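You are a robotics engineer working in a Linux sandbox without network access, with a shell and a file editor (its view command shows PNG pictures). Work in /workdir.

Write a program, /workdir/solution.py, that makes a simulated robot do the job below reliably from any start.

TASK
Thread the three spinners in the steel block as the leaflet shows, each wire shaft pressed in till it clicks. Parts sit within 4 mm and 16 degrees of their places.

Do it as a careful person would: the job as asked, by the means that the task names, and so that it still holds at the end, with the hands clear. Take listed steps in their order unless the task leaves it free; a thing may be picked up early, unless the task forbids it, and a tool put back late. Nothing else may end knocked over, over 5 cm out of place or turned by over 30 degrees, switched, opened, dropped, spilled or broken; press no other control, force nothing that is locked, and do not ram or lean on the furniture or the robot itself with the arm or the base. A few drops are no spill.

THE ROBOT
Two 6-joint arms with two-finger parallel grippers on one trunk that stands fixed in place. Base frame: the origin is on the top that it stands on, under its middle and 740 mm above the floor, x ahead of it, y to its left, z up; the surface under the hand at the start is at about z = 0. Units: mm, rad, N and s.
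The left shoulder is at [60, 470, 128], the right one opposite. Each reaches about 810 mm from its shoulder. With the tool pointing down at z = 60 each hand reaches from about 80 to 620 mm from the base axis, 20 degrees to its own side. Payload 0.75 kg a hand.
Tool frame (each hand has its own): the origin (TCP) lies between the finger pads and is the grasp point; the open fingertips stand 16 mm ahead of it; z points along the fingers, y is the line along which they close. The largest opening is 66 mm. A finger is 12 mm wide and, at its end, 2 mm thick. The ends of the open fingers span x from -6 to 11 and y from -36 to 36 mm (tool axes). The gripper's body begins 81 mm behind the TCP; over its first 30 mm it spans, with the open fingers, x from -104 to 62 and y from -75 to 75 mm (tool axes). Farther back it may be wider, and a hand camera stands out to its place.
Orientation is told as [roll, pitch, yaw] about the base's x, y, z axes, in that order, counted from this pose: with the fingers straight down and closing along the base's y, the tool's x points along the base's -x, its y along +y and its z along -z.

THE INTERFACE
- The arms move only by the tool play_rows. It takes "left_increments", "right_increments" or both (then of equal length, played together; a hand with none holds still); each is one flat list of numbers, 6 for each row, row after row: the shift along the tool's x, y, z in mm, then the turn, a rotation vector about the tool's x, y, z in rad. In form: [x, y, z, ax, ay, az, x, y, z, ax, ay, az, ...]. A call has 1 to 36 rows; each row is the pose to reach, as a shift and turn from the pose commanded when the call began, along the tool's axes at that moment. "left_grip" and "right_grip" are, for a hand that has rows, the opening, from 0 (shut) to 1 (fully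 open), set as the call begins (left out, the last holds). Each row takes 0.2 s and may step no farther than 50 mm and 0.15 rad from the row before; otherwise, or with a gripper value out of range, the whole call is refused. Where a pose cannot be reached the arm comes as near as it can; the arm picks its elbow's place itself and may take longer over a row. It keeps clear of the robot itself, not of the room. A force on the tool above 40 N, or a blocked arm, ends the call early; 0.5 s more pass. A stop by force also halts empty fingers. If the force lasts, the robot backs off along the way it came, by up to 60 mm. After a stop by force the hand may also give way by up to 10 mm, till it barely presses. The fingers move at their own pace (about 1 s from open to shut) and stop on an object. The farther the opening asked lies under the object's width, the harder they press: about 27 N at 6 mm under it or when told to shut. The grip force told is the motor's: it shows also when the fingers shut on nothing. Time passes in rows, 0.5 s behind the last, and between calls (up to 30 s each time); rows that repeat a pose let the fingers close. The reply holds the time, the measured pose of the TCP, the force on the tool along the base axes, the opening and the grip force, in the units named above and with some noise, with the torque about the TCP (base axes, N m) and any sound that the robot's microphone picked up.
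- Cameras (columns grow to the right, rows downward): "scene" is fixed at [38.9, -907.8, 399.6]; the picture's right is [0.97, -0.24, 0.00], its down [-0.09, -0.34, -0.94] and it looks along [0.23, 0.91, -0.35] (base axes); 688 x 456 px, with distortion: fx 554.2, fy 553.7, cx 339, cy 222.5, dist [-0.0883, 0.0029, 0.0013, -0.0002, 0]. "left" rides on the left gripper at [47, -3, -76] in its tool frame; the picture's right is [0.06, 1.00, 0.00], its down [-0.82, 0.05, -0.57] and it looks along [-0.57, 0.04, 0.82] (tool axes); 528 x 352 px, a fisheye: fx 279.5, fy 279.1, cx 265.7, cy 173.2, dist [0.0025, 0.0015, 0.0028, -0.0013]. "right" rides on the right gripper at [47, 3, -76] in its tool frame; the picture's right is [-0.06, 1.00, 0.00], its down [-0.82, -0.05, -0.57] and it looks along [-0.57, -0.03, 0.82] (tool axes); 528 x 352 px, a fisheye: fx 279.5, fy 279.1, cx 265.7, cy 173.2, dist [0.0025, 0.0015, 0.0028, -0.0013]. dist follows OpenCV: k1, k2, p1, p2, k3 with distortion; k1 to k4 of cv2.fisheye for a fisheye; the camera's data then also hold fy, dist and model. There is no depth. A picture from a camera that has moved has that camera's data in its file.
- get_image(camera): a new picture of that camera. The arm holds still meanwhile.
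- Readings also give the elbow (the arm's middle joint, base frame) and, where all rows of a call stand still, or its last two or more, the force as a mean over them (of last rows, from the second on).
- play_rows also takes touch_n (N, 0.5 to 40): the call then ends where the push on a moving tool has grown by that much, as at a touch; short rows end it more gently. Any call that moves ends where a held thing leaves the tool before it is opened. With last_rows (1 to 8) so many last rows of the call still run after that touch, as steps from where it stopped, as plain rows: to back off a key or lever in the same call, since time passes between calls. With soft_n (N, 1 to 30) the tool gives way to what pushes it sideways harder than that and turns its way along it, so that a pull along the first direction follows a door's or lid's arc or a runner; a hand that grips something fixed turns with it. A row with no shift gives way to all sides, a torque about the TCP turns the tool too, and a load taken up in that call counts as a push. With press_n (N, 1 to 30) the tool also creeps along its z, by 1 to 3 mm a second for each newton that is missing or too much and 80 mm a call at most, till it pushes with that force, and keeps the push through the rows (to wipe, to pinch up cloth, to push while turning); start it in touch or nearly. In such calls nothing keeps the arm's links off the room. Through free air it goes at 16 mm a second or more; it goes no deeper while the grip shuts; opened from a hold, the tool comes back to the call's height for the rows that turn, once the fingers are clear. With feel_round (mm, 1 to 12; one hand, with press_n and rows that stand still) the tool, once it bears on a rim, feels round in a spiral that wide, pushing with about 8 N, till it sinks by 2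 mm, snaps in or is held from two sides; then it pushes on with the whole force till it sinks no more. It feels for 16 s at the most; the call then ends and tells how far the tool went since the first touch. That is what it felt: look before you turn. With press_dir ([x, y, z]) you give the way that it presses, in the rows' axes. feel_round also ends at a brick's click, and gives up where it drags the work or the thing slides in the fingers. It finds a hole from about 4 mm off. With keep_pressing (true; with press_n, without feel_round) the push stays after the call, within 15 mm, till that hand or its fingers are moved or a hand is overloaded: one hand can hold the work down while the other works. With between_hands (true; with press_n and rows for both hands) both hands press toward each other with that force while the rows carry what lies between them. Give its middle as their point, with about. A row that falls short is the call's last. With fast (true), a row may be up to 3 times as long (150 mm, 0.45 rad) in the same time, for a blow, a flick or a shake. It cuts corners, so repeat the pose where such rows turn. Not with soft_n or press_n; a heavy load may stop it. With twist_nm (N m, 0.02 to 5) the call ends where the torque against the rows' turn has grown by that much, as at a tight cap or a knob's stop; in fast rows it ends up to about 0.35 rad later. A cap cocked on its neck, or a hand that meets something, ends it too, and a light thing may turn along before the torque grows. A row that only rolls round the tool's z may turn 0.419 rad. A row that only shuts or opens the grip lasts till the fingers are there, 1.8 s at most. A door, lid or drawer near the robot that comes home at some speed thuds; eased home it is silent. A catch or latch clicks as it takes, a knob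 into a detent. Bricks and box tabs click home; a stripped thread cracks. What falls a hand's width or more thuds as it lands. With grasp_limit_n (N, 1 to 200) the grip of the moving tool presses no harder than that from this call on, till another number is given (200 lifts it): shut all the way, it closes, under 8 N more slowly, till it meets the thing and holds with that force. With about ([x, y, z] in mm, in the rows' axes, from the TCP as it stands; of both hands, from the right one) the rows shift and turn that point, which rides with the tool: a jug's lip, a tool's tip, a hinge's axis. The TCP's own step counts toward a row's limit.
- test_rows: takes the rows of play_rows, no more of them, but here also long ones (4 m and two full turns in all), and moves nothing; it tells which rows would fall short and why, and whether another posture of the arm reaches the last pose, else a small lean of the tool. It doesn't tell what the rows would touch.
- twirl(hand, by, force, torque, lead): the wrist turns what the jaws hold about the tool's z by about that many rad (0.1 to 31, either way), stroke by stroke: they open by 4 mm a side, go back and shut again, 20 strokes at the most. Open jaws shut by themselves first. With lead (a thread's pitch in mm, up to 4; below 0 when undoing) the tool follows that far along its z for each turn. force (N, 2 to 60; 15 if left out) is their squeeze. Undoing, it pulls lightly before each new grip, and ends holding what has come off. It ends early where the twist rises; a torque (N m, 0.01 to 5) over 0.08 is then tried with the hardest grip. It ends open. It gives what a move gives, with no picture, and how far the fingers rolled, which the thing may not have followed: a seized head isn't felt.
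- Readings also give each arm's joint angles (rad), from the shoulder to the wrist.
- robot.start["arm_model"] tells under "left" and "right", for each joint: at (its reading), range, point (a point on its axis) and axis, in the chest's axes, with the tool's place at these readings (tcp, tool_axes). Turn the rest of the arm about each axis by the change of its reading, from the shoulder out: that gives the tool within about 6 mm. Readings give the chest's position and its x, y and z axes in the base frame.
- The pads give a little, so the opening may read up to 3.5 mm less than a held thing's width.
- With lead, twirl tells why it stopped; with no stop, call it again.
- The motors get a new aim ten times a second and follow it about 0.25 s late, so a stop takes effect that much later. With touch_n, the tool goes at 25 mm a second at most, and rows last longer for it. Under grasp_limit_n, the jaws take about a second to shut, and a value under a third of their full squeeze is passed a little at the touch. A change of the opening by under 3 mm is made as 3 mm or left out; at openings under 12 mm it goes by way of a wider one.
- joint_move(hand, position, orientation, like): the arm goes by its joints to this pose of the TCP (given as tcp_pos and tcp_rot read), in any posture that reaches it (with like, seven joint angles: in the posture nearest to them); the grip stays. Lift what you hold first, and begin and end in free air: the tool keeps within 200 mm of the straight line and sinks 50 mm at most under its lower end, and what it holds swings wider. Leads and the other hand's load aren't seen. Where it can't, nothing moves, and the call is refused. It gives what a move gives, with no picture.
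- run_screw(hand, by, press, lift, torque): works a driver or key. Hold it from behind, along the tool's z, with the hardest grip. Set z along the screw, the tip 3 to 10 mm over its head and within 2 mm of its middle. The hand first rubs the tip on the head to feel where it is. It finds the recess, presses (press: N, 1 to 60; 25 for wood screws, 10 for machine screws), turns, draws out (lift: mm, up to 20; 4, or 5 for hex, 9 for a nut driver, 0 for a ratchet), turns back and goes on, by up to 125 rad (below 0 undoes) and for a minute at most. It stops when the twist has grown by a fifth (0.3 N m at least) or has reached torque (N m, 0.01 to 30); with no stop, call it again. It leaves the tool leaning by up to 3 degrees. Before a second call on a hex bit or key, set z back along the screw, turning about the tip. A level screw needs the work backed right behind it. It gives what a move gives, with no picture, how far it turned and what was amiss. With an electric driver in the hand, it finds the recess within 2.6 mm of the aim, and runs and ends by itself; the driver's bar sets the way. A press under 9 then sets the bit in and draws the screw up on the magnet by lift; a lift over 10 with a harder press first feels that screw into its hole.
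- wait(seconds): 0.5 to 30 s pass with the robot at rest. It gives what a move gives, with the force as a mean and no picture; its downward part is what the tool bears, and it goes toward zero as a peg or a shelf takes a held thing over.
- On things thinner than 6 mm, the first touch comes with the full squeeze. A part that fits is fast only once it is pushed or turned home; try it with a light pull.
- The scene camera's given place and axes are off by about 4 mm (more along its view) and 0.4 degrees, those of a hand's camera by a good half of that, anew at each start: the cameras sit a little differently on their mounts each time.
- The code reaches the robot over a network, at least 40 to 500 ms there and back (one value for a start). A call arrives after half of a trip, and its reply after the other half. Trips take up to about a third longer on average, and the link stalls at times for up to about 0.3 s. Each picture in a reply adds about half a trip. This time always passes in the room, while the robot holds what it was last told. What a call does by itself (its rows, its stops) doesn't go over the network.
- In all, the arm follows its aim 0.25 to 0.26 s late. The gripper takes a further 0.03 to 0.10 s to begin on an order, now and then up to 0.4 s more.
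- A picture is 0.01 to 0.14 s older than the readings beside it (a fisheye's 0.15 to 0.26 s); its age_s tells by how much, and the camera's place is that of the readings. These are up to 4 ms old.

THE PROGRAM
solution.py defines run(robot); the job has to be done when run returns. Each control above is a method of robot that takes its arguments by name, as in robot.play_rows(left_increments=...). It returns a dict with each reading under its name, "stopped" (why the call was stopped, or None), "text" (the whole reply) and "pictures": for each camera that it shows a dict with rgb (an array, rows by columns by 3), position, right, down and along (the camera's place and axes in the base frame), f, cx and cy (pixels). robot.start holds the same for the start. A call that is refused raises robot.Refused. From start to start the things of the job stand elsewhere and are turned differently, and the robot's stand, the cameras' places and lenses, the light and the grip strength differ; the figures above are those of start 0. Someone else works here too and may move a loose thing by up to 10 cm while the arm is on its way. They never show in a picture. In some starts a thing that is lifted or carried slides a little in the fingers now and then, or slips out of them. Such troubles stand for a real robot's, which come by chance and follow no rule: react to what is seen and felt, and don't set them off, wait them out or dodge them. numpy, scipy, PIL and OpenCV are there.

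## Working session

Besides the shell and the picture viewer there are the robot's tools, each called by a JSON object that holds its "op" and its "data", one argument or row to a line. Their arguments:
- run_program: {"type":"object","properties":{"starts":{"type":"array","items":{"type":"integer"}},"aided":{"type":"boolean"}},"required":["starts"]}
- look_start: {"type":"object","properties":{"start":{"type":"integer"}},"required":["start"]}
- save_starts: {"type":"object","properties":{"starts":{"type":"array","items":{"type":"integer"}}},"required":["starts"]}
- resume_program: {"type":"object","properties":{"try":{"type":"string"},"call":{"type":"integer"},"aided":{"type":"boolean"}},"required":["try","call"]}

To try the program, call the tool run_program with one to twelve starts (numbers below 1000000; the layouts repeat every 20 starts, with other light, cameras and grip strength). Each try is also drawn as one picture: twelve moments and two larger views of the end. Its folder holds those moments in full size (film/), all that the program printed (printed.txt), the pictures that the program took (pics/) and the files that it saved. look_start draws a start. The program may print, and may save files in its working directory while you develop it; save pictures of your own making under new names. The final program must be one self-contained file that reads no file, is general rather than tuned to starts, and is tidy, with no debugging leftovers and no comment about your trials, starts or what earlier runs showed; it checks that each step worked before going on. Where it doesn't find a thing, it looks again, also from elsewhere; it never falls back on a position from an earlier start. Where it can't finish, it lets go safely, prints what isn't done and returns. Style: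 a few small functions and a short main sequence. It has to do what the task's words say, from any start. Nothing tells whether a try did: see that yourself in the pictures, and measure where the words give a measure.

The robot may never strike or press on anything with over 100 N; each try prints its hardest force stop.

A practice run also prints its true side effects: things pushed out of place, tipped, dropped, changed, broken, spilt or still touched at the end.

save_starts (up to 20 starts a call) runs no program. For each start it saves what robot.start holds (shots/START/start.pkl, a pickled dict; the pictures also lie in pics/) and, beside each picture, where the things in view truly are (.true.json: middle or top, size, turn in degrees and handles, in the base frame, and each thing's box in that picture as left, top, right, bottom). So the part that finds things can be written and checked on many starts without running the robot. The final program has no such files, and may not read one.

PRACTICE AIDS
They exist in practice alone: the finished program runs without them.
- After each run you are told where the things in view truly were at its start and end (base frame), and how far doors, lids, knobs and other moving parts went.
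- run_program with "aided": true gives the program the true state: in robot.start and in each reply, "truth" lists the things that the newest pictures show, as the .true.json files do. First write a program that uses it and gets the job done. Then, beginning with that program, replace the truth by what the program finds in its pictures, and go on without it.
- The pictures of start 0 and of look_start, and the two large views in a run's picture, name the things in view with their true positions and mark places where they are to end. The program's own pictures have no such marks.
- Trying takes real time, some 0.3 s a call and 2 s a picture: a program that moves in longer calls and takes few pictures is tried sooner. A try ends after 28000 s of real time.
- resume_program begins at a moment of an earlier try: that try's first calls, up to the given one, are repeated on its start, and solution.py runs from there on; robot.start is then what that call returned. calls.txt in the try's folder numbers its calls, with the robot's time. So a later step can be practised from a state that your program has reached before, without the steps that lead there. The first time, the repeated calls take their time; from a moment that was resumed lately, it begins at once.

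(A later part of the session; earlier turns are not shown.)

```bash
cd /workdir && ls src dev && wc -l src/*.py
```

```text
dev:
ba.py
ba12.pkl
base0.py
base1.py
cal.pkl
cal9.txt
cam.py
devhook.py
fake.py
fix.pkl
inst.pkl
kin.py
lib.py
m1.py
m2.py
m3.py
m4.py
m5.py
m6.py
m7.py
mont.py
room9.py
sfm_match.py
sv.py
t1.py
t10.py
t11.py
t12.py
t13.py
t14.py
t15.py
t16.py
t17.py
t18.py
t2.py
t3.py
t4.py
t4b.py
t5.py
t6.py
t7.py
t8.py
t9.py
truth.py
v1.py
v2.py
v3.py
v4.py

src:
10_kin.py
20_cam.py
30_hand.py
40_calib.py
50_room.py
55_shapes.py
60_survey.py
62_finding.py
  100 src/10_kin.py
   88 src/20_cam.py
  133 src/30_hand.py
  107 src/40_calib.py
  156 src/50_room.py
  253 src/55_shapes.py
   28 src/60_survey.py
   57 src/62_finding.py
  922 total
```

```bash
cd /workdir && cat src/0*.py src/10_kin.py src/20_cam.py src/30_hand.py
```

```text
"""Threads three inline spinners. Units: mm, rad; the base frame unless told otherwise."""
import cv2
import numpy as np
from scipy import ndimage, sparse
from scipy.optimize import least_squares
from scipy.spatial import ConvexHull
from scipy.spatial.transform import Rotation

UP = np.array([0.0, 0.0, 1.0])
TOOL_DOWN = np.diag([-1.0, 1.0, -1.0])


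# ---------------------------------------------------------------- geometry and kinematics

def unit(v):
    v = np.asarray(v, float)
    return v / (np.linalg.norm(v, axis=-1, keepdims=True) + 1e-12)


def turn(rotvec):
    return Rotation.from_rotvec(rotvec).as_matrix()


def rotvec(R):
    return Rotation.from_matrix(R).as_rotvec()


def about(axis, angle):
    """Rotations about the x (0), y (1) or z (2) axis, for any array of angles."""
    angle = np.asarray(angle, float)
    R = np.zeros(angle.shape + (3, 3))
    i, j = (axis + 1) % 3, (axis + 2) % 3
    R[..., axis, axis] = 1
    R[..., i, i] = R[..., j, j] = np.cos(angle)
    R[..., j, i] = np.sin(angle)
    R[..., i, j] = -np.sin(angle)
    return R


def flip(R):
    return np.swapaxes(R, -1, -2)


def apply(R, v):
    return np.einsum('...ij,...j->...i', R, v)


def wrap(angle):
    return (angle + np.pi) % (2 * np.pi) - np.pi


def tool_axes(heading, lean=0.0):
    """The tool with its camera facing that heading, the fingers leaning forward from straight down."""
    return about(2, heading) @ about(1, -np.asarray(lean)) @ TOOL_DOWN


JOINT_LOW = np.array([-3.054, -1.815, 0.25, -3.054, 0.12, -3.054])
JOINT_HIGH = np.array([3.054, 1.221, 3.106, 3.054, 2.199, 3.054])
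UPPER_ARM, FOREARM, WRIST = np.array([60.0, 0.0, 300.0]), 300.0, 199.8


class Arm:
    """The kinematics of the right (side 1) or left (side -1) arm."""

    def __init__(self, side):
        self.side, self.shoulder, self.axes = side, np.array([60.0, -470.0 * side, 128.0]), np.eye(3)

    def forward(self, q):
        """TCP, tool axes, elbow and wrist for joint angles q."""
        upper = self.axes @ about(2, self.side * q[..., 0]) @ about(1, q[..., 1])
        fore = upper @ about(1, q[..., 2])
        R = fore @ about(2, self.side * q[..., 3]) @ about(1, q[..., 4]) @ about(2, self.side * q[..., 5])
        elbow = self.shoulder + upper @ UPPER_ARM
        wrist = elbow + FOREARM * fore[..., 2]
        return wrist + WRIST * R[..., 2], R, elbow, wrist

    def inverse(self, p, R):
        """Joint angles for a tool pose, with the wrist bent the way it is at the start; NaN out of reach."""
        w = (p - WRIST * R[..., 2] - self.shoulder) @ self.axes
        out, dist, upper = np.hypot(w[..., 0], w[..., 1]), np.linalg.norm(w, axis=-1), np.linalg.norm(UPPER_ARM)
        cosine = (dist ** 2 + upper ** 2 - FOREARM ** 2) / (2 * dist * upper)
        waist = np.arctan2(w[..., 1], w[..., 0])
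        rise = np.arctan2(out, w[..., 2]) - np.arccos(np.where(abs(cosine) < 1, cosine, np.nan))
        lift = rise - np.arctan2(UPPER_ARM[0], UPPER_ARM[2])
        fore = np.arctan2(out - upper * np.sin(rise), w[..., 2] - upper * np.cos(rise))
        M = flip(self.axes @ about(2, waist) @ about(1, fore)) @ R
        return np.stack([self.side * waist, lift, fore - lift, self.side * np.arctan2(M[..., 1, 2], M[..., 0, 2]),
                         np.arccos(np.clip(M[..., 2, 2], -1, 1)), self.side * np.arctan2(M[..., 2, 1], -M[..., 2, 0])], -1)

    def jacobian(self, q):
        """The TCP's shift and the tool's turn for each joint's turn."""
        p, R = self.forward(q + 1e-6 * np.vstack([np.zeros(6), np.eye(6)]))[:2]
        return np.hstack([p[1:] - p[0], rotvec(R[1:] @ R[0].T)]).T / 1e-6

    def allows(self, q, margin=0.1):
        """Inside the joints' ranges, off the dead points, and the upper arm not leaning back to the wall on the left."""
        back = -UPPER_ARM[2] * np.sin(q[..., 1])
        sideways = (back + 25) * np.sin(q[..., 0]) + 45 * np.cos(q[..., 0])
        return (np.all((q > JOINT_LOW + margin) & (q < JOINT_HIGH - margin), -1) & (back < 200)
                & ((self.side > 0) | (sideways < 114 - 60 * margin)))
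# ---------------------------------------------------------------- hand cameras

def camera_axes(picture):
    u, _, v = np.linalg.svd(np.array([picture['right'], picture['down'], picture['along']]).T)
    return u @ v


class Lens:
    """A fisheye lens: points in the camera's axes to pixels and back."""

    def __init__(self, picture):
        self.focal = np.array([picture['f'], picture['fy']])
        self.centre = np.array([picture['cx'], picture['cy']])
        self.dist = np.r_[np.array(picture['dist'])[::-1], 1.0]

    def pixels(self, points):
        off = np.hypot(points[..., 0], points[..., 1]) + 1e-12
        angle = np.arctan2(off, points[..., 2])
        return points[..., :2] * (angle * np.polyval(self.dist, angle ** 2) / off)[..., None] * self.focal + self.centre

    def rays(self, pixels):
        m = (np.asarray(pixels, float) - self.centre) / self.focal
        bent = np.linalg.norm(m, axis=-1) + 1e-12
        angle = bent
        for _ in range(4):
            angle = bent / np.polyval(self.dist, angle ** 2)
        return np.concatenate([m * (np.sin(angle) / bent)[..., None], np.cos(angle)[..., None]], -1)


def true_camera(hand, p, R, q, errors):
    """The true pose of a camera that is read at (p, R); errors are six joint offsets, then the mount's shift and turn."""
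    p0, R0 = hand.as_read.forward(q)[:2]
    p1, R1 = hand.arm.forward(q + errors[:6])[:2]
    change = R1 @ R0.T
    return p1 + change @ (p - p0 + R @ errors[6:9]), change @ R @ turn(errors[9:])


class View:
    """A picture of a hand's camera, with the true pose of the camera and of the tool."""

    def __init__(self, hand, picture):
        self.hand, self.lens, self.rgb = hand, hand.lens, picture['rgb']
        self.read = (np.array(picture['position'], float), camera_axes(picture), hand.q.copy())
        self.opening, self.even, self.clear = hand.opening, None, None
        self.locate()

    def locate(self):
        self.p, self.R = true_camera(self.hand, *self.read, self.hand.errors)
        shift, axes = self.hand.mount()
        self.tool_R = self.R @ axes.T
        self.tool_p = self.p - self.tool_R @ shift

    def pixels(self, points):
        return self.lens.pixels((np.asarray(points, float) - self.p) @ self.R)

    def rays(self, pixels):
        return self.lens.rays(pixels) @ self.R.T

    def to_fingers(self, rays, margin=1.0):
        """How far these rays go till they meet the hand's own fingers."""
        origin = (self.p - self.tool_p) @ self.tool_R
        return np.min([f.hit(origin, rays @ self.tool_R, self.opening, margin) for f in FINGER_SIGHT], 0)

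    def balanced(self):
        """The picture with the table's grey at 125."""
        if self.even is None:
            self.even = np.clip(self.rgb * (125 / self.hand.grey), 0, 255).round().astype(np.uint8)
        return self.even

    def uncovered(self):
        """One in the pixels that the fingers don't cover."""
        if self.clear is None:
            rows, columns = self.rgb.shape[:2]
            coarse = np.isinf(self.to_fingers(self.rays(np.mgrid[0.5:columns:2, 0.5:rows:2].T), 0.2))
            self.clear = np.kron(coarse, np.ones((2, 2), np.uint8))
        return self.clear

    def on_level(self, pixels, height):
        rays = self.rays(pixels)
        return self.p + rays * ((height - self.p[2]) / np.minimum(rays[..., 2], -1e-3))[..., None]


def crossing(origins, rays):
    """The point nearest to all rays."""
    across = np.eye(3) - rays[:, :, None] * rays[:, None, :]
    return np.linalg.solve(across.sum(0) + 1e-9 * np.eye(3), apply(across, origins).sum(0))


# ---------------------------------------------------------------- one arm with its gripper and camera

FULL_OPENING = 66.0


class Stopped(Exception):
    """A move ended early or went astray."""


class Hand:
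    """Works in true joint angles (reading plus offset) and commands ahead of the joints' friction."""

    def __init__(self, robot, name):
        self.robot, self.name, self.side = robot, name, 1 if name == 'right' else -1
        self.arm, self.as_read, self.lens = Arm(self.side), Arm(self.side), Lens(robot.start['pictures'][name])
        self.errors, self.mounts, self.grey = np.zeros(12), [], None
        self.lag = np.array([[-3.0, -36.0, -14.0, -4.0, -5.0, -4.0], [3.0, -2.0, 3.0, 4.0, 5.0, 4.0]]) * 1e-3
        self.read(robot.start)
        self.aim = self.q.copy()

    def read(self, reply):
        """Takes in a reply; the joint readings are sharpened by the finer readings of the tool."""
        self.reply, self.opening = reply, reply[self.name + '_opening']
        q = np.delete(reply[self.name + '_joint angles'], 2)
        self.read_p = np.array(reply[self.name + '_tcp_pos'], float)
        self.read_R = Rotation.from_euler('xyz', reply[self.name + '_tcp_rot']).as_matrix() @ TOOL_DOWN
        p, R = self.as_read.forward(q)[:2]
        weight = np.array([8.0] * 3 + [1000.0] * 3)
        J = self.as_read.jacobian(q) * weight[:, None]
        gap = np.r_[self.read_p - p, rotvec(self.read_R @ R.T)] * weight
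        self.q = q + np.linalg.solve(J.T @ J + 1e6 * np.eye(6), J.T @ gap)

    @property
    def joints(self):
        return self.q + self.errors[:6]

    @property
    def pose(self):
        return self.arm.forward(self.joints)[:2]

    def mount(self):
        """The camera's true place and axes in the tool's frame."""
        mean = np.median(self.mounts, 0)
        axes = turn(mean[3:])
        return mean[:3] + axes @ self.errors[6:9], axes @ turn(self.errors[9:])

    def look(self):
        picture = self.robot.get_image(camera=self.name)['pictures'][self.name]
        self.mounts.append(np.r_[(picture['position'] - self.read_p) @ self.read_R,
                                 rotvec(self.read_R.T @ camera_axes(picture))])
        return View(self, picture)

    def sync(self):
        """Makes the commanded pose known again. The hand has to be in free air."""
        self.aim = self.q + self.lag.mean(0)
        p, R = self.as_read.forward(self.aim)[:2]
        angles = Rotation.from_matrix(R @ TOOL_DOWN).as_euler('xyz')
        self.read(self.robot.joint_move(hand=self.name, position=p.tolist(), orientation=angles.tolist(),
                                        like=np.insert(self.aim, 2, 0).tolist()))

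    def send(self, aims, **options):
        """Plays these commanded joint angles as rows, with more rows where a step is too long."""
        aims = np.vstack([self.aim, aims])
        p, R = self.as_read.forward(aims)[:2]
        size = np.maximum(np.linalg.norm(np.diff(p, axis=0), axis=1) / 44,
                          np.linalg.norm(rotvec(R[1:] @ flip(R[:-1])), axis=1) / 0.135)
        aims = np.vstack([np.linspace(a, b, int(n) + 2)[1:] for a, b, n in zip(aims, aims[1:], size)])
        for part in np.array_split(aims, -(-len(aims) // 36)):
            p0, R0 = self.as_read.forward(self.aim)[:2]
            p, R = self.as_read.forward(part)[:2]
            rows = np.hstack([(p - p0) @ R0, rotvec(R0.T @ R)])
            self.going = part[-1]
            self.read(self.robot.play_rows(**{self.name + '_increments': rows.ravel().tolist()}, **options))
            self.aim = part[-1]
            if self.reply['stopped']:
                self.aim = self.q.copy()
                raise Stopped(self.reply['stopped'])

    def follow(self, path, learn=True, hold=3, **options):
        """Moves through these true joint angles, a row each, and learns the friction from where it ends."""
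        at, aim, way, aims = self.q, self.aim, np.zeros(6), []
        for q in np.asarray(path) - self.errors[:6]:
            moves = abs(q - at) > 8e-4
            way = np.where(moves, np.sign(q - at), way)
            at = np.where(moves, q, at)
            aim = np.where(moves, q + np.where(way > 0, self.lag[1], self.lag[0]), aim)
            aims.append(aim)
        first = np.asarray(path)[min(2, len(path) - 1)] - self.joints
        taken_up = self.q + self.lag.mean(0) + 0.4 * np.sign(first) * np.diff(self.lag, axis=0)[0]
        start = self.q
        self.send([np.where(abs(first) > 8e-4, taken_up, self.aim)] + aims + [aim] * hold, **options)
        if learn:
            self.learn_lag(way, at - start)

    def learn_lag(self, way, travel):
        surprise = np.clip(self.aim - self.q - np.where(way > 0, self.lag[1], self.lag[0]), -0.012, 0.012)
        gain = np.where(way == 0, 0, np.where(abs(travel) > 0.008, 0.6, 0.25))
        self.lag += gain * surprise * np.array([np.where(way < 0, 1, 0.4), np.where(way > 0, 1, 0.4)])

    def swing(self, corners, step=36.0):
        """Goes through these postures, straight in joint space, easing in and out."""
        corners = np.vstack([self.joints, corners])
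        dense = np.linspace(corners[:-1], corners[1:], 12, axis=1).reshape(-1, 6)
        p, R = self.arm.forward(dense)[:2]
        rows = np.r_[0, np.maximum(np.linalg.norm(np.diff(p, axis=0), axis=1) / step,
                                   np.linalg.norm(rotvec(R[1:] @ flip(R[:-1])), axis=1) / 0.125) + 1e-9].cumsum()
        share = np.r_[0.5, np.ones(int(rows[-1])), 0.5].cumsum()
        self.follow(np.array([np.interp(share / share[-1] * rows[-1], rows, q) for q in dense.T]).T)

    def line(self, p, R=None, step=12.0, **options):
        """Takes the TCP straight to a pose, step mm a row."""
        p0, R0 = self.pose
        spin = np.zeros(3) if R is None else rotvec(R @ R0.T)
        rows = int(max(np.linalg.norm(p - p0) / step, np.linalg.norm(spin) / 0.08)) + 1
        share = np.arange(1, rows + 1)[:, None] / rows
        path = self.arm.inverse(p0 + share * (p - p0), turn(share * spin) @ R0)
        if not self.arm.allows(path, -0.02).all():
            raise Stopped('out of reach')
        self.follow(path, **options)

    def settle(self, p, R, within=0.7, tries=6):
        """Corrects the pose till the TCP is that near."""
        for _ in range(tries):
            if np.linalg.norm(self.pose[0] - p) < within:
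                return True
            self.line(p, R)
        return False

    def grip(self, opening, rows=1, **options):
        rest = self.q + self.lag.mean(0) + 0.5 * (self.aim - self.q - self.lag.mean(0))
        self.send([rest] * rows, **{self.name + '_grip': float(np.clip(opening / FULL_OPENING, 0, 1))}, **options)

cat: 'src/0*.py': No such file or directory
```

```bash
cd /workdir && cat src/40_calib.py src/50_room.py
```

```text
# ---------------------------------------------------------------- self-calibration

ERROR_SPREAD = np.r_[np.radians([3.0] * 6), [3.0] * 3, np.radians([0.25] * 3)]


def features(view):
    grey = cv2.cvtColor(view.rgb, cv2.COLOR_RGB2GRAY)
    grey = np.clip(grey * (190.0 / np.percentile(grey, 97)), 0, 255).astype(np.uint8)
    free = cv2.erode(view.uncovered(), np.ones((15, 15), np.uint8))
    points, marks = cv2.SIFT_create(900, contrastThreshold=0.02, enable_precise_upscale=True).detectAndCompute(
        grey, free)
    if marks is None:
        return np.zeros((0, 2)), np.zeros((0, 128), np.float32)
    return np.array([k.pt for k in points]), np.sqrt(marks / marks.sum(1, keepdims=True))


def matches(view_a, found_a, view_b, found_b):
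    """Indices of features that look alike and agree with one motion of the camera."""
    (pixels_a, marks_a), (pixels_b, marks_b) = found_a, found_b
    if min(len(marks_a), len(marks_b)) < 15:
        return np.zeros((2, 0), int)
    gap = np.sqrt(np.maximum(2 - 2 * marks_a @ marks_b.T, 0))
    best, second = np.partition(gap, 1, axis=1)[:, :2].T
    a, b = np.arange(len(gap)), gap.argmin(1)
    rays_a, rays_b = view_a.lens.rays(pixels_a), view_b.lens.rays(pixels_b[b])
    good = (gap.argmin(0)[b] == a) & (best < 0.72 * second) & (best < 0.4) & (rays_a[:, 2] > 0.3) & (rays_b[:, 2] > 0.3)
    if good.sum() < 12:
        return np.zeros((2, 0), int)
    flat_a, flat_b = (r[good, :2] / r[good, 2:] for r in (rays_a, rays_b))
    agree = cv2.findEssentialMat(flat_a, flat_b, np.eye(3), cv2.RANSAC, 0.999, 0.004)[1]
    if agree is None or agree.sum() < 12:
        return np.zeros((2, 0), int)
    return np.array([a[good], b[good]])[:, agree[:, 0] > 0]


def tracks(views):
    """Spots seen in three views or more: (view, spot) and pixel of each sighting, and the spots' rough places."""
    found = [features(v) for v in views]
    first = np.cumsum([0] + [len(f[0]) for f in found])
    links = np.hstack([matches(views[i], found[i], views[j], found[j]) + first[[i, j], None]
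                       for i in range(len(views)) for j in range(i)])
    graph = sparse.coo_matrix((np.ones(links.shape[1]), tuple(links)), (first[-1], first[-1]))
    group = sparse.csgraph.connected_components(graph, directed=False)[1]
    seen_in = np.repeat(np.arange(len(views)), np.diff(first))
    pixels = np.vstack([f[0] for f in found])
    rays = np.vstack([v.rays(f[0]) for v, f in zip(views, found)])
    origins = np.array([v.p for v in views])[seen_in]
    sightings, spots = [], []
    for g in np.flatnonzero(np.bincount(group) >= 3):
        members = np.flatnonzero(group == g)
        members = members[np.bincount(seen_in[members])[seen_in[members]] == 1]
        if len(members) < 3 or np.ptp(origins[members], axis=0).max() < 40:
            continue
        spot = crossing(origins[members], rays[members])
        if np.median((unit(spot - origins[members]) * rays[members]).sum(1)) > 0.99 and abs(spot[2] - 100) < 300:
            sightings += [(seen_in[m], len(spots), m) for m in members]
            spots.append(spot)
    view, spot, member = np.array(sightings, int).reshape(-1, 3).T
    return view, spot, pixels[member], np.array(spots)


def camera_poses(views, hands, errors):
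    poses = [true_camera(v.hand, *v.read, errors[hands.index(v.hand)]) for v in views]
    return np.array([p for p, _ in poses]), np.array([R for _, R in poses])


def calibrate(hands, views):
    """Bundle adjustment of both arms' joint offsets and camera mounts. Gives the spots and the misfit in pixels."""
    view, spot, pixels, spots = tracks(views)
    errors, spread = np.array([h.errors for h in hands]), np.tile(ERROR_SPREAD, len(hands))
    lens = views[0].lens
    for step in range(16):
        p, R = camera_poses(views, hands, errors)
        moved = [camera_poses(views, hands, errors + 1e-5 * d.reshape(errors.shape)) for d in np.eye(errors.size)]
        by_error = np.stack([np.hstack([p1 - p, rotvec(R1 @ flip(R))]) / 1e-5 for p1, R1 in moved], -1)
        arm = spots[spot] - p[view]
        local = apply(flip(R[view]), arm)
        misfit = pixels - lens.pixels(local)
        by_spot = np.stack([(lens.pixels(local + 1e-3 * d) - pixels + misfit) / 1e-3 for d in np.eye(3)], -1) @ flip(R[view])
        size = np.linalg.norm(misfit, axis=1)
        weight = (1 / 0.3 / np.sqrt(1 + (size / max(0.4, 20 * 0.6 ** step)) ** 2))[:, None, None]
        A = np.concatenate([-by_spot, np.cross(by_spot, arm[:, None])], -1) @ by_error[view] * weight
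        B, r = by_spot * weight, misfit[..., None] * weight
        sums = sparse.csr_matrix((np.ones(len(spot)), (spot, np.arange(len(spot)))))
        BB, BA, Br = ((sums @ (flip(B) @ M).reshape(len(spot), -1)).reshape(len(spots), 3, -1) for M in (B, A, r))
        BB = np.linalg.inv(BB + 1e-4 * np.eye(3))
        normal = (flip(A) @ A).sum(0) - (flip(BA) @ BB @ BA).sum(0) + np.diag(spread ** -2)
        pull = (flip(A) @ r).sum(0) - (flip(BA) @ BB @ Br).sum(0) - (errors.ravel() / spread ** 2)[:, None]
        change = np.linalg.solve(normal, pull)
        spots += (BB @ (Br - BA @ change))[..., 0]
        errors += change.reshape(errors.shape)
    for hand, e in zip(hands, errors):
        hand.errors = e
    for v in views:
        v.locate()
    return spots[np.bincount(spot, size < 1.0) >= 3], float(np.median(size))


def table_grey(views):
    """The table's colour in these pictures."""
    pixels, found = np.mgrid[4:528:8, 4:352:8].T.reshape(-1, 2), []
    for view in views:
        x, y = view.on_level(pixels, 0.0)[:, :2].T
        found.append(view.rgb[pixels[:, 1], pixels[:, 0]][(abs(x - 280) < 180) & (abs(y) < 480) & (view.uncovered()[pixels[:, 1], pixels[:, 0]] > 0)])
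    colours = np.vstack(found) + 1.0
    warmth = colours[:, 0] / colours[:, 2]
    return np.median(colours[warmth < 1.1 * np.percentile(warmth, 30)], 0)


# ---------------------------------------------------------------- clearance of gripper and arm

def box_corners(x, y, z):
    return np.array([(a, b, c) for a in x for b in y for c in z], float)


class Solid:
    """A convex piece of the gripper in the tool's frame; jaw tells which way it travels on opening."""

    def __init__(self, corners, jaw=0):
        hull = ConvexHull(corners)
        self.faces, self.jaw = np.unique(hull.equations.round(6), axis=0), jaw
        self.outline = np.unique(np.linspace(corners[:, None], corners[None], 5).reshape(-1, 3), axis=0)
        self.outline = self.outline[(abs(self.outline @ self.faces[:, :3].T + self.faces[:, 3]) < 0.01).sum(1) >= 2]

    def gap(self, points, opening):
        offset = self.faces[:, 3] - self.faces[:, 1] * self.jaw * opening / 2
        return (points @ self.faces[:, :3].T.astype(points.dtype) + offset.astype(points.dtype)).max(-1)

    def hit(self, origin, rays, opening, margin):
        """How far along each ray this piece begins, grown by the margin; infinity where the ray misses."""
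        height = self.faces[:, :3] @ (origin - [0, self.jaw * opening / 2, 0]) + self.faces[:, 3] - margin
        slope = rays @ self.faces[:, :3].T
        at = -height / np.where(slope == 0, 1e-9, slope)
        enter, leave = np.where(slope < 0, at, 0).max(-1), np.where(slope >= 0, at, np.inf).min(-1)
        return np.where(enter < leave, enter, np.inf)

    def edges(self, opening):
        return self.outline + [0, self.jaw * opening / 2, 0]


def finger(jaw):
    return Solid(np.vstack([box_corners((-5, 10), (0, 3 * jaw), (16,)),
                            box_corners((-30, 35), (0, 29 * jaw), (-50, -73))]), jaw)


GRIPPER = [finger(1), finger(-1),
           Solid(box_corners((-25, 25), (-79, 79), (-103, -72))),
           Solid(box_corners((20, 64), (-12, 12), (-96, -71))),
           Solid(box_corners((-121, -35), (-25, 25), (-143, -95))),
           Solid(box_corners((-42, 40), (-40, 40), (-235, -100)))]
FINGER_SIGHT = [Solid(corners * [1, jaw, 1], jaw) for jaw in (1, -1) for corners in (
    np.vstack([box_corners((-5, 9.5), (0, 3), (16,)), box_corners((-30, 30), (2, 40), (-73,))]),
    box_corners((-30, 28), (14, 42), (-42, -73)))]
FOREARM_RADIUS = 45.0


def rod(a, b, radius, spacing=5.0):
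    """Balls (x, y, z, radius) along a line."""
    a, b = np.asarray(a, float), np.asarray(b, float)
    points = np.linspace(a, b, int(np.linalg.norm(b - a) / spacing) + 2)
    return np.c_[points, np.broadcast_to(radius, len(points))]


class Slab:
    """A box in the room: its middle, its axes and half its size."""

    def __init__(self, middle, axes, half):
        self.middle, self.axes, self.half = np.asarray(middle, float), axes, np.asarray(half, float)

    def gap(self, points):
        return (abs((points - self.middle) @ self.axes) - self.half).max(-1)


WALL = Slab((0, 1085, 0), np.eye(3), (2000, 500, 2000))


def segment_gap(points, a, b):
    """Distances (poses by points) from the segments a-b."""
    along, off = (b - a)[:, None], points - a[:, None]
    share = np.clip((off * along).sum(-1) / (along ** 2).sum(-1), 0, 1)
    return np.linalg.norm(off - share[..., None] * along, axis=-1)


class Room:
    """What one hand has to keep clear of: balls (x, y, z, radius), slabs, the table and the robot."""

    def __init__(self, hand, other, balls=(), slabs=()):
        p, _, elbow, wrist = other.arm.forward(other.joints)
        robot = [rod((0, 0, 0), (-150, 0, 500), 60, 40), rod(other.arm.shoulder, elbow, 70, 50),
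                 rod(elbow, wrist, 60, 50), rod(wrist, p, 110, 50), np.r_[hand.arm.shoulder - 40 * UP, 70][None]]
        self.hand, self.balls, self.slabs = hand, np.vstack(robot + list(balls)), [WALL] + list(slabs)

    def to_slabs(self, points):
        return np.min([points[..., 2]] + [s.gap(points) for s in self.slabs], 0)

    def gaps(self, q, opening, load=None):
        """For each posture: the least gap of the fingers with their load (balls in the tool's frame), and of the rest."""
        p, R, elbow, wrist = self.hand.arm.forward(q)
        centres, radii = self.balls[:, :3], self.balls[:, 3]
        near = np.linalg.norm(centres - (p + wrist)[:, None] / 2, axis=-1).min(0) < 220 + radii
        local = ((centres[near] - p[:, None]) @ R).astype(np.float32)
        gaps = [np.minimum((solid.gap(local, opening) - radii[near]).min(1, initial=99),
                           self.to_slabs(p[:, None] + solid.edges(opening) @ flip(R)).min(1)) for solid in GRIPPER]
        gaps.append(np.minimum((segment_gap(centres, elbow, wrist) - radii).min(1),
                               self.to_slabs(np.linspace(elbow, wrist, 7, axis=1)).min(1)) - FOREARM_RADIUS)
        front = np.minimum(gaps[0], gaps[1])
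        for ball in () if load is None else load:
            front = np.min([front, (np.linalg.norm(local - ball[:3], axis=-1) - radii[near]).min(1, initial=99) - ball[3],
                            self.to_slabs(p + R @ ball[:3]) - ball[3]], 0)
        return front, np.min(gaps[2:], 0)

    def room_at(self, q, opening, load=None):
        """The least gap of anything on the arm; far below zero outside the arm's limits."""
        fine, gap = self.hand.arm.allows(q, 0.02), np.full(len(q), -99.0)
        if fine.any():
            front, rest = self.gaps(q[fine], opening, load)
            gap[fine] = np.minimum(front, rest - 4)
        return gap

    def route(self, goal, load=None, wanted=22.0):
        """Postures to pass on the way to a goal, with more room the farther they are from both ends."""
        ends, opening, rng = np.array([self.hand.joints, goal]), self.hand.opening, np.random.default_rng(0)
        lever = np.array([500.0, 500, 400, 200, 220, 130])
        at_ends = np.maximum(self.room_at(ends, opening, load), -5) - 1

        def free(q):
            away = np.linalg.norm((q[:, None] - ends) * lever, axis=-1)
            return self.room_at(q, opening, load) > np.minimum(wanted, (at_ends + 0.08 * away).min(1))

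        p, R = self.hand.arm.forward(ends)[:2]
        nodes = np.vstack([ends] + [self.hand.arm.inverse(p + rise * UP - back * R[..., 2], R)
                                    for rise in (0, 25, 60, 120, 200) for back in (0, 40) if rise or back])
        for spread in (0.0, 0.25, 0.5, 0.9):
            more = ends[0] + rng.uniform(size=(int(spread * 160), 1)) * (goal - ends[0]) + [0, -0.2, -0.1, 0, 0, 0]
            nodes = np.vstack([nodes, more + spread * rng.normal(size=more.shape) * [0.7, 0.7, 0.7, 1, 0.7, 1]])
            nodes = nodes[np.r_[True, True, free(nodes[2:])]]
            way = shortest_way(nodes, lever, lambda a, b: free(np.linspace(a, b, int(np.linalg.norm((b - a) * lever) / 12) + 3)[1:-1]).all())
            if way is not None:
                return way
        raise Stopped('no free way')

    def travel(self, goal, load=None, step=36.0):
        self.hand.swing(self.route(goal, load), step=step)


def shortest_way(nodes, scale, passable):
    """The nodes after the first on the shortest way to the second; links are checked only as they come up."""
    length = np.linalg.norm((nodes[:, None] - nodes) * scale, axis=-1) + 30
    checked = set()
    for _ in range(150):
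        before = sparse.csgraph.dijkstra(length, indices=1, return_predecessors=True)[1]
        if before[0] < 0:
            return None
        way = [0]
        while way[-1] != 1:
            way.append(before[way[-1]])
        for a, b in zip(way, way[1:]):
            if (a, b) not in checked and not passable(nodes[a], nodes[b]):
                length[a, b] = length[b, a] = 0
                break
            checked.add((a, b))
        else:
            return nodes[way[1:]]
```

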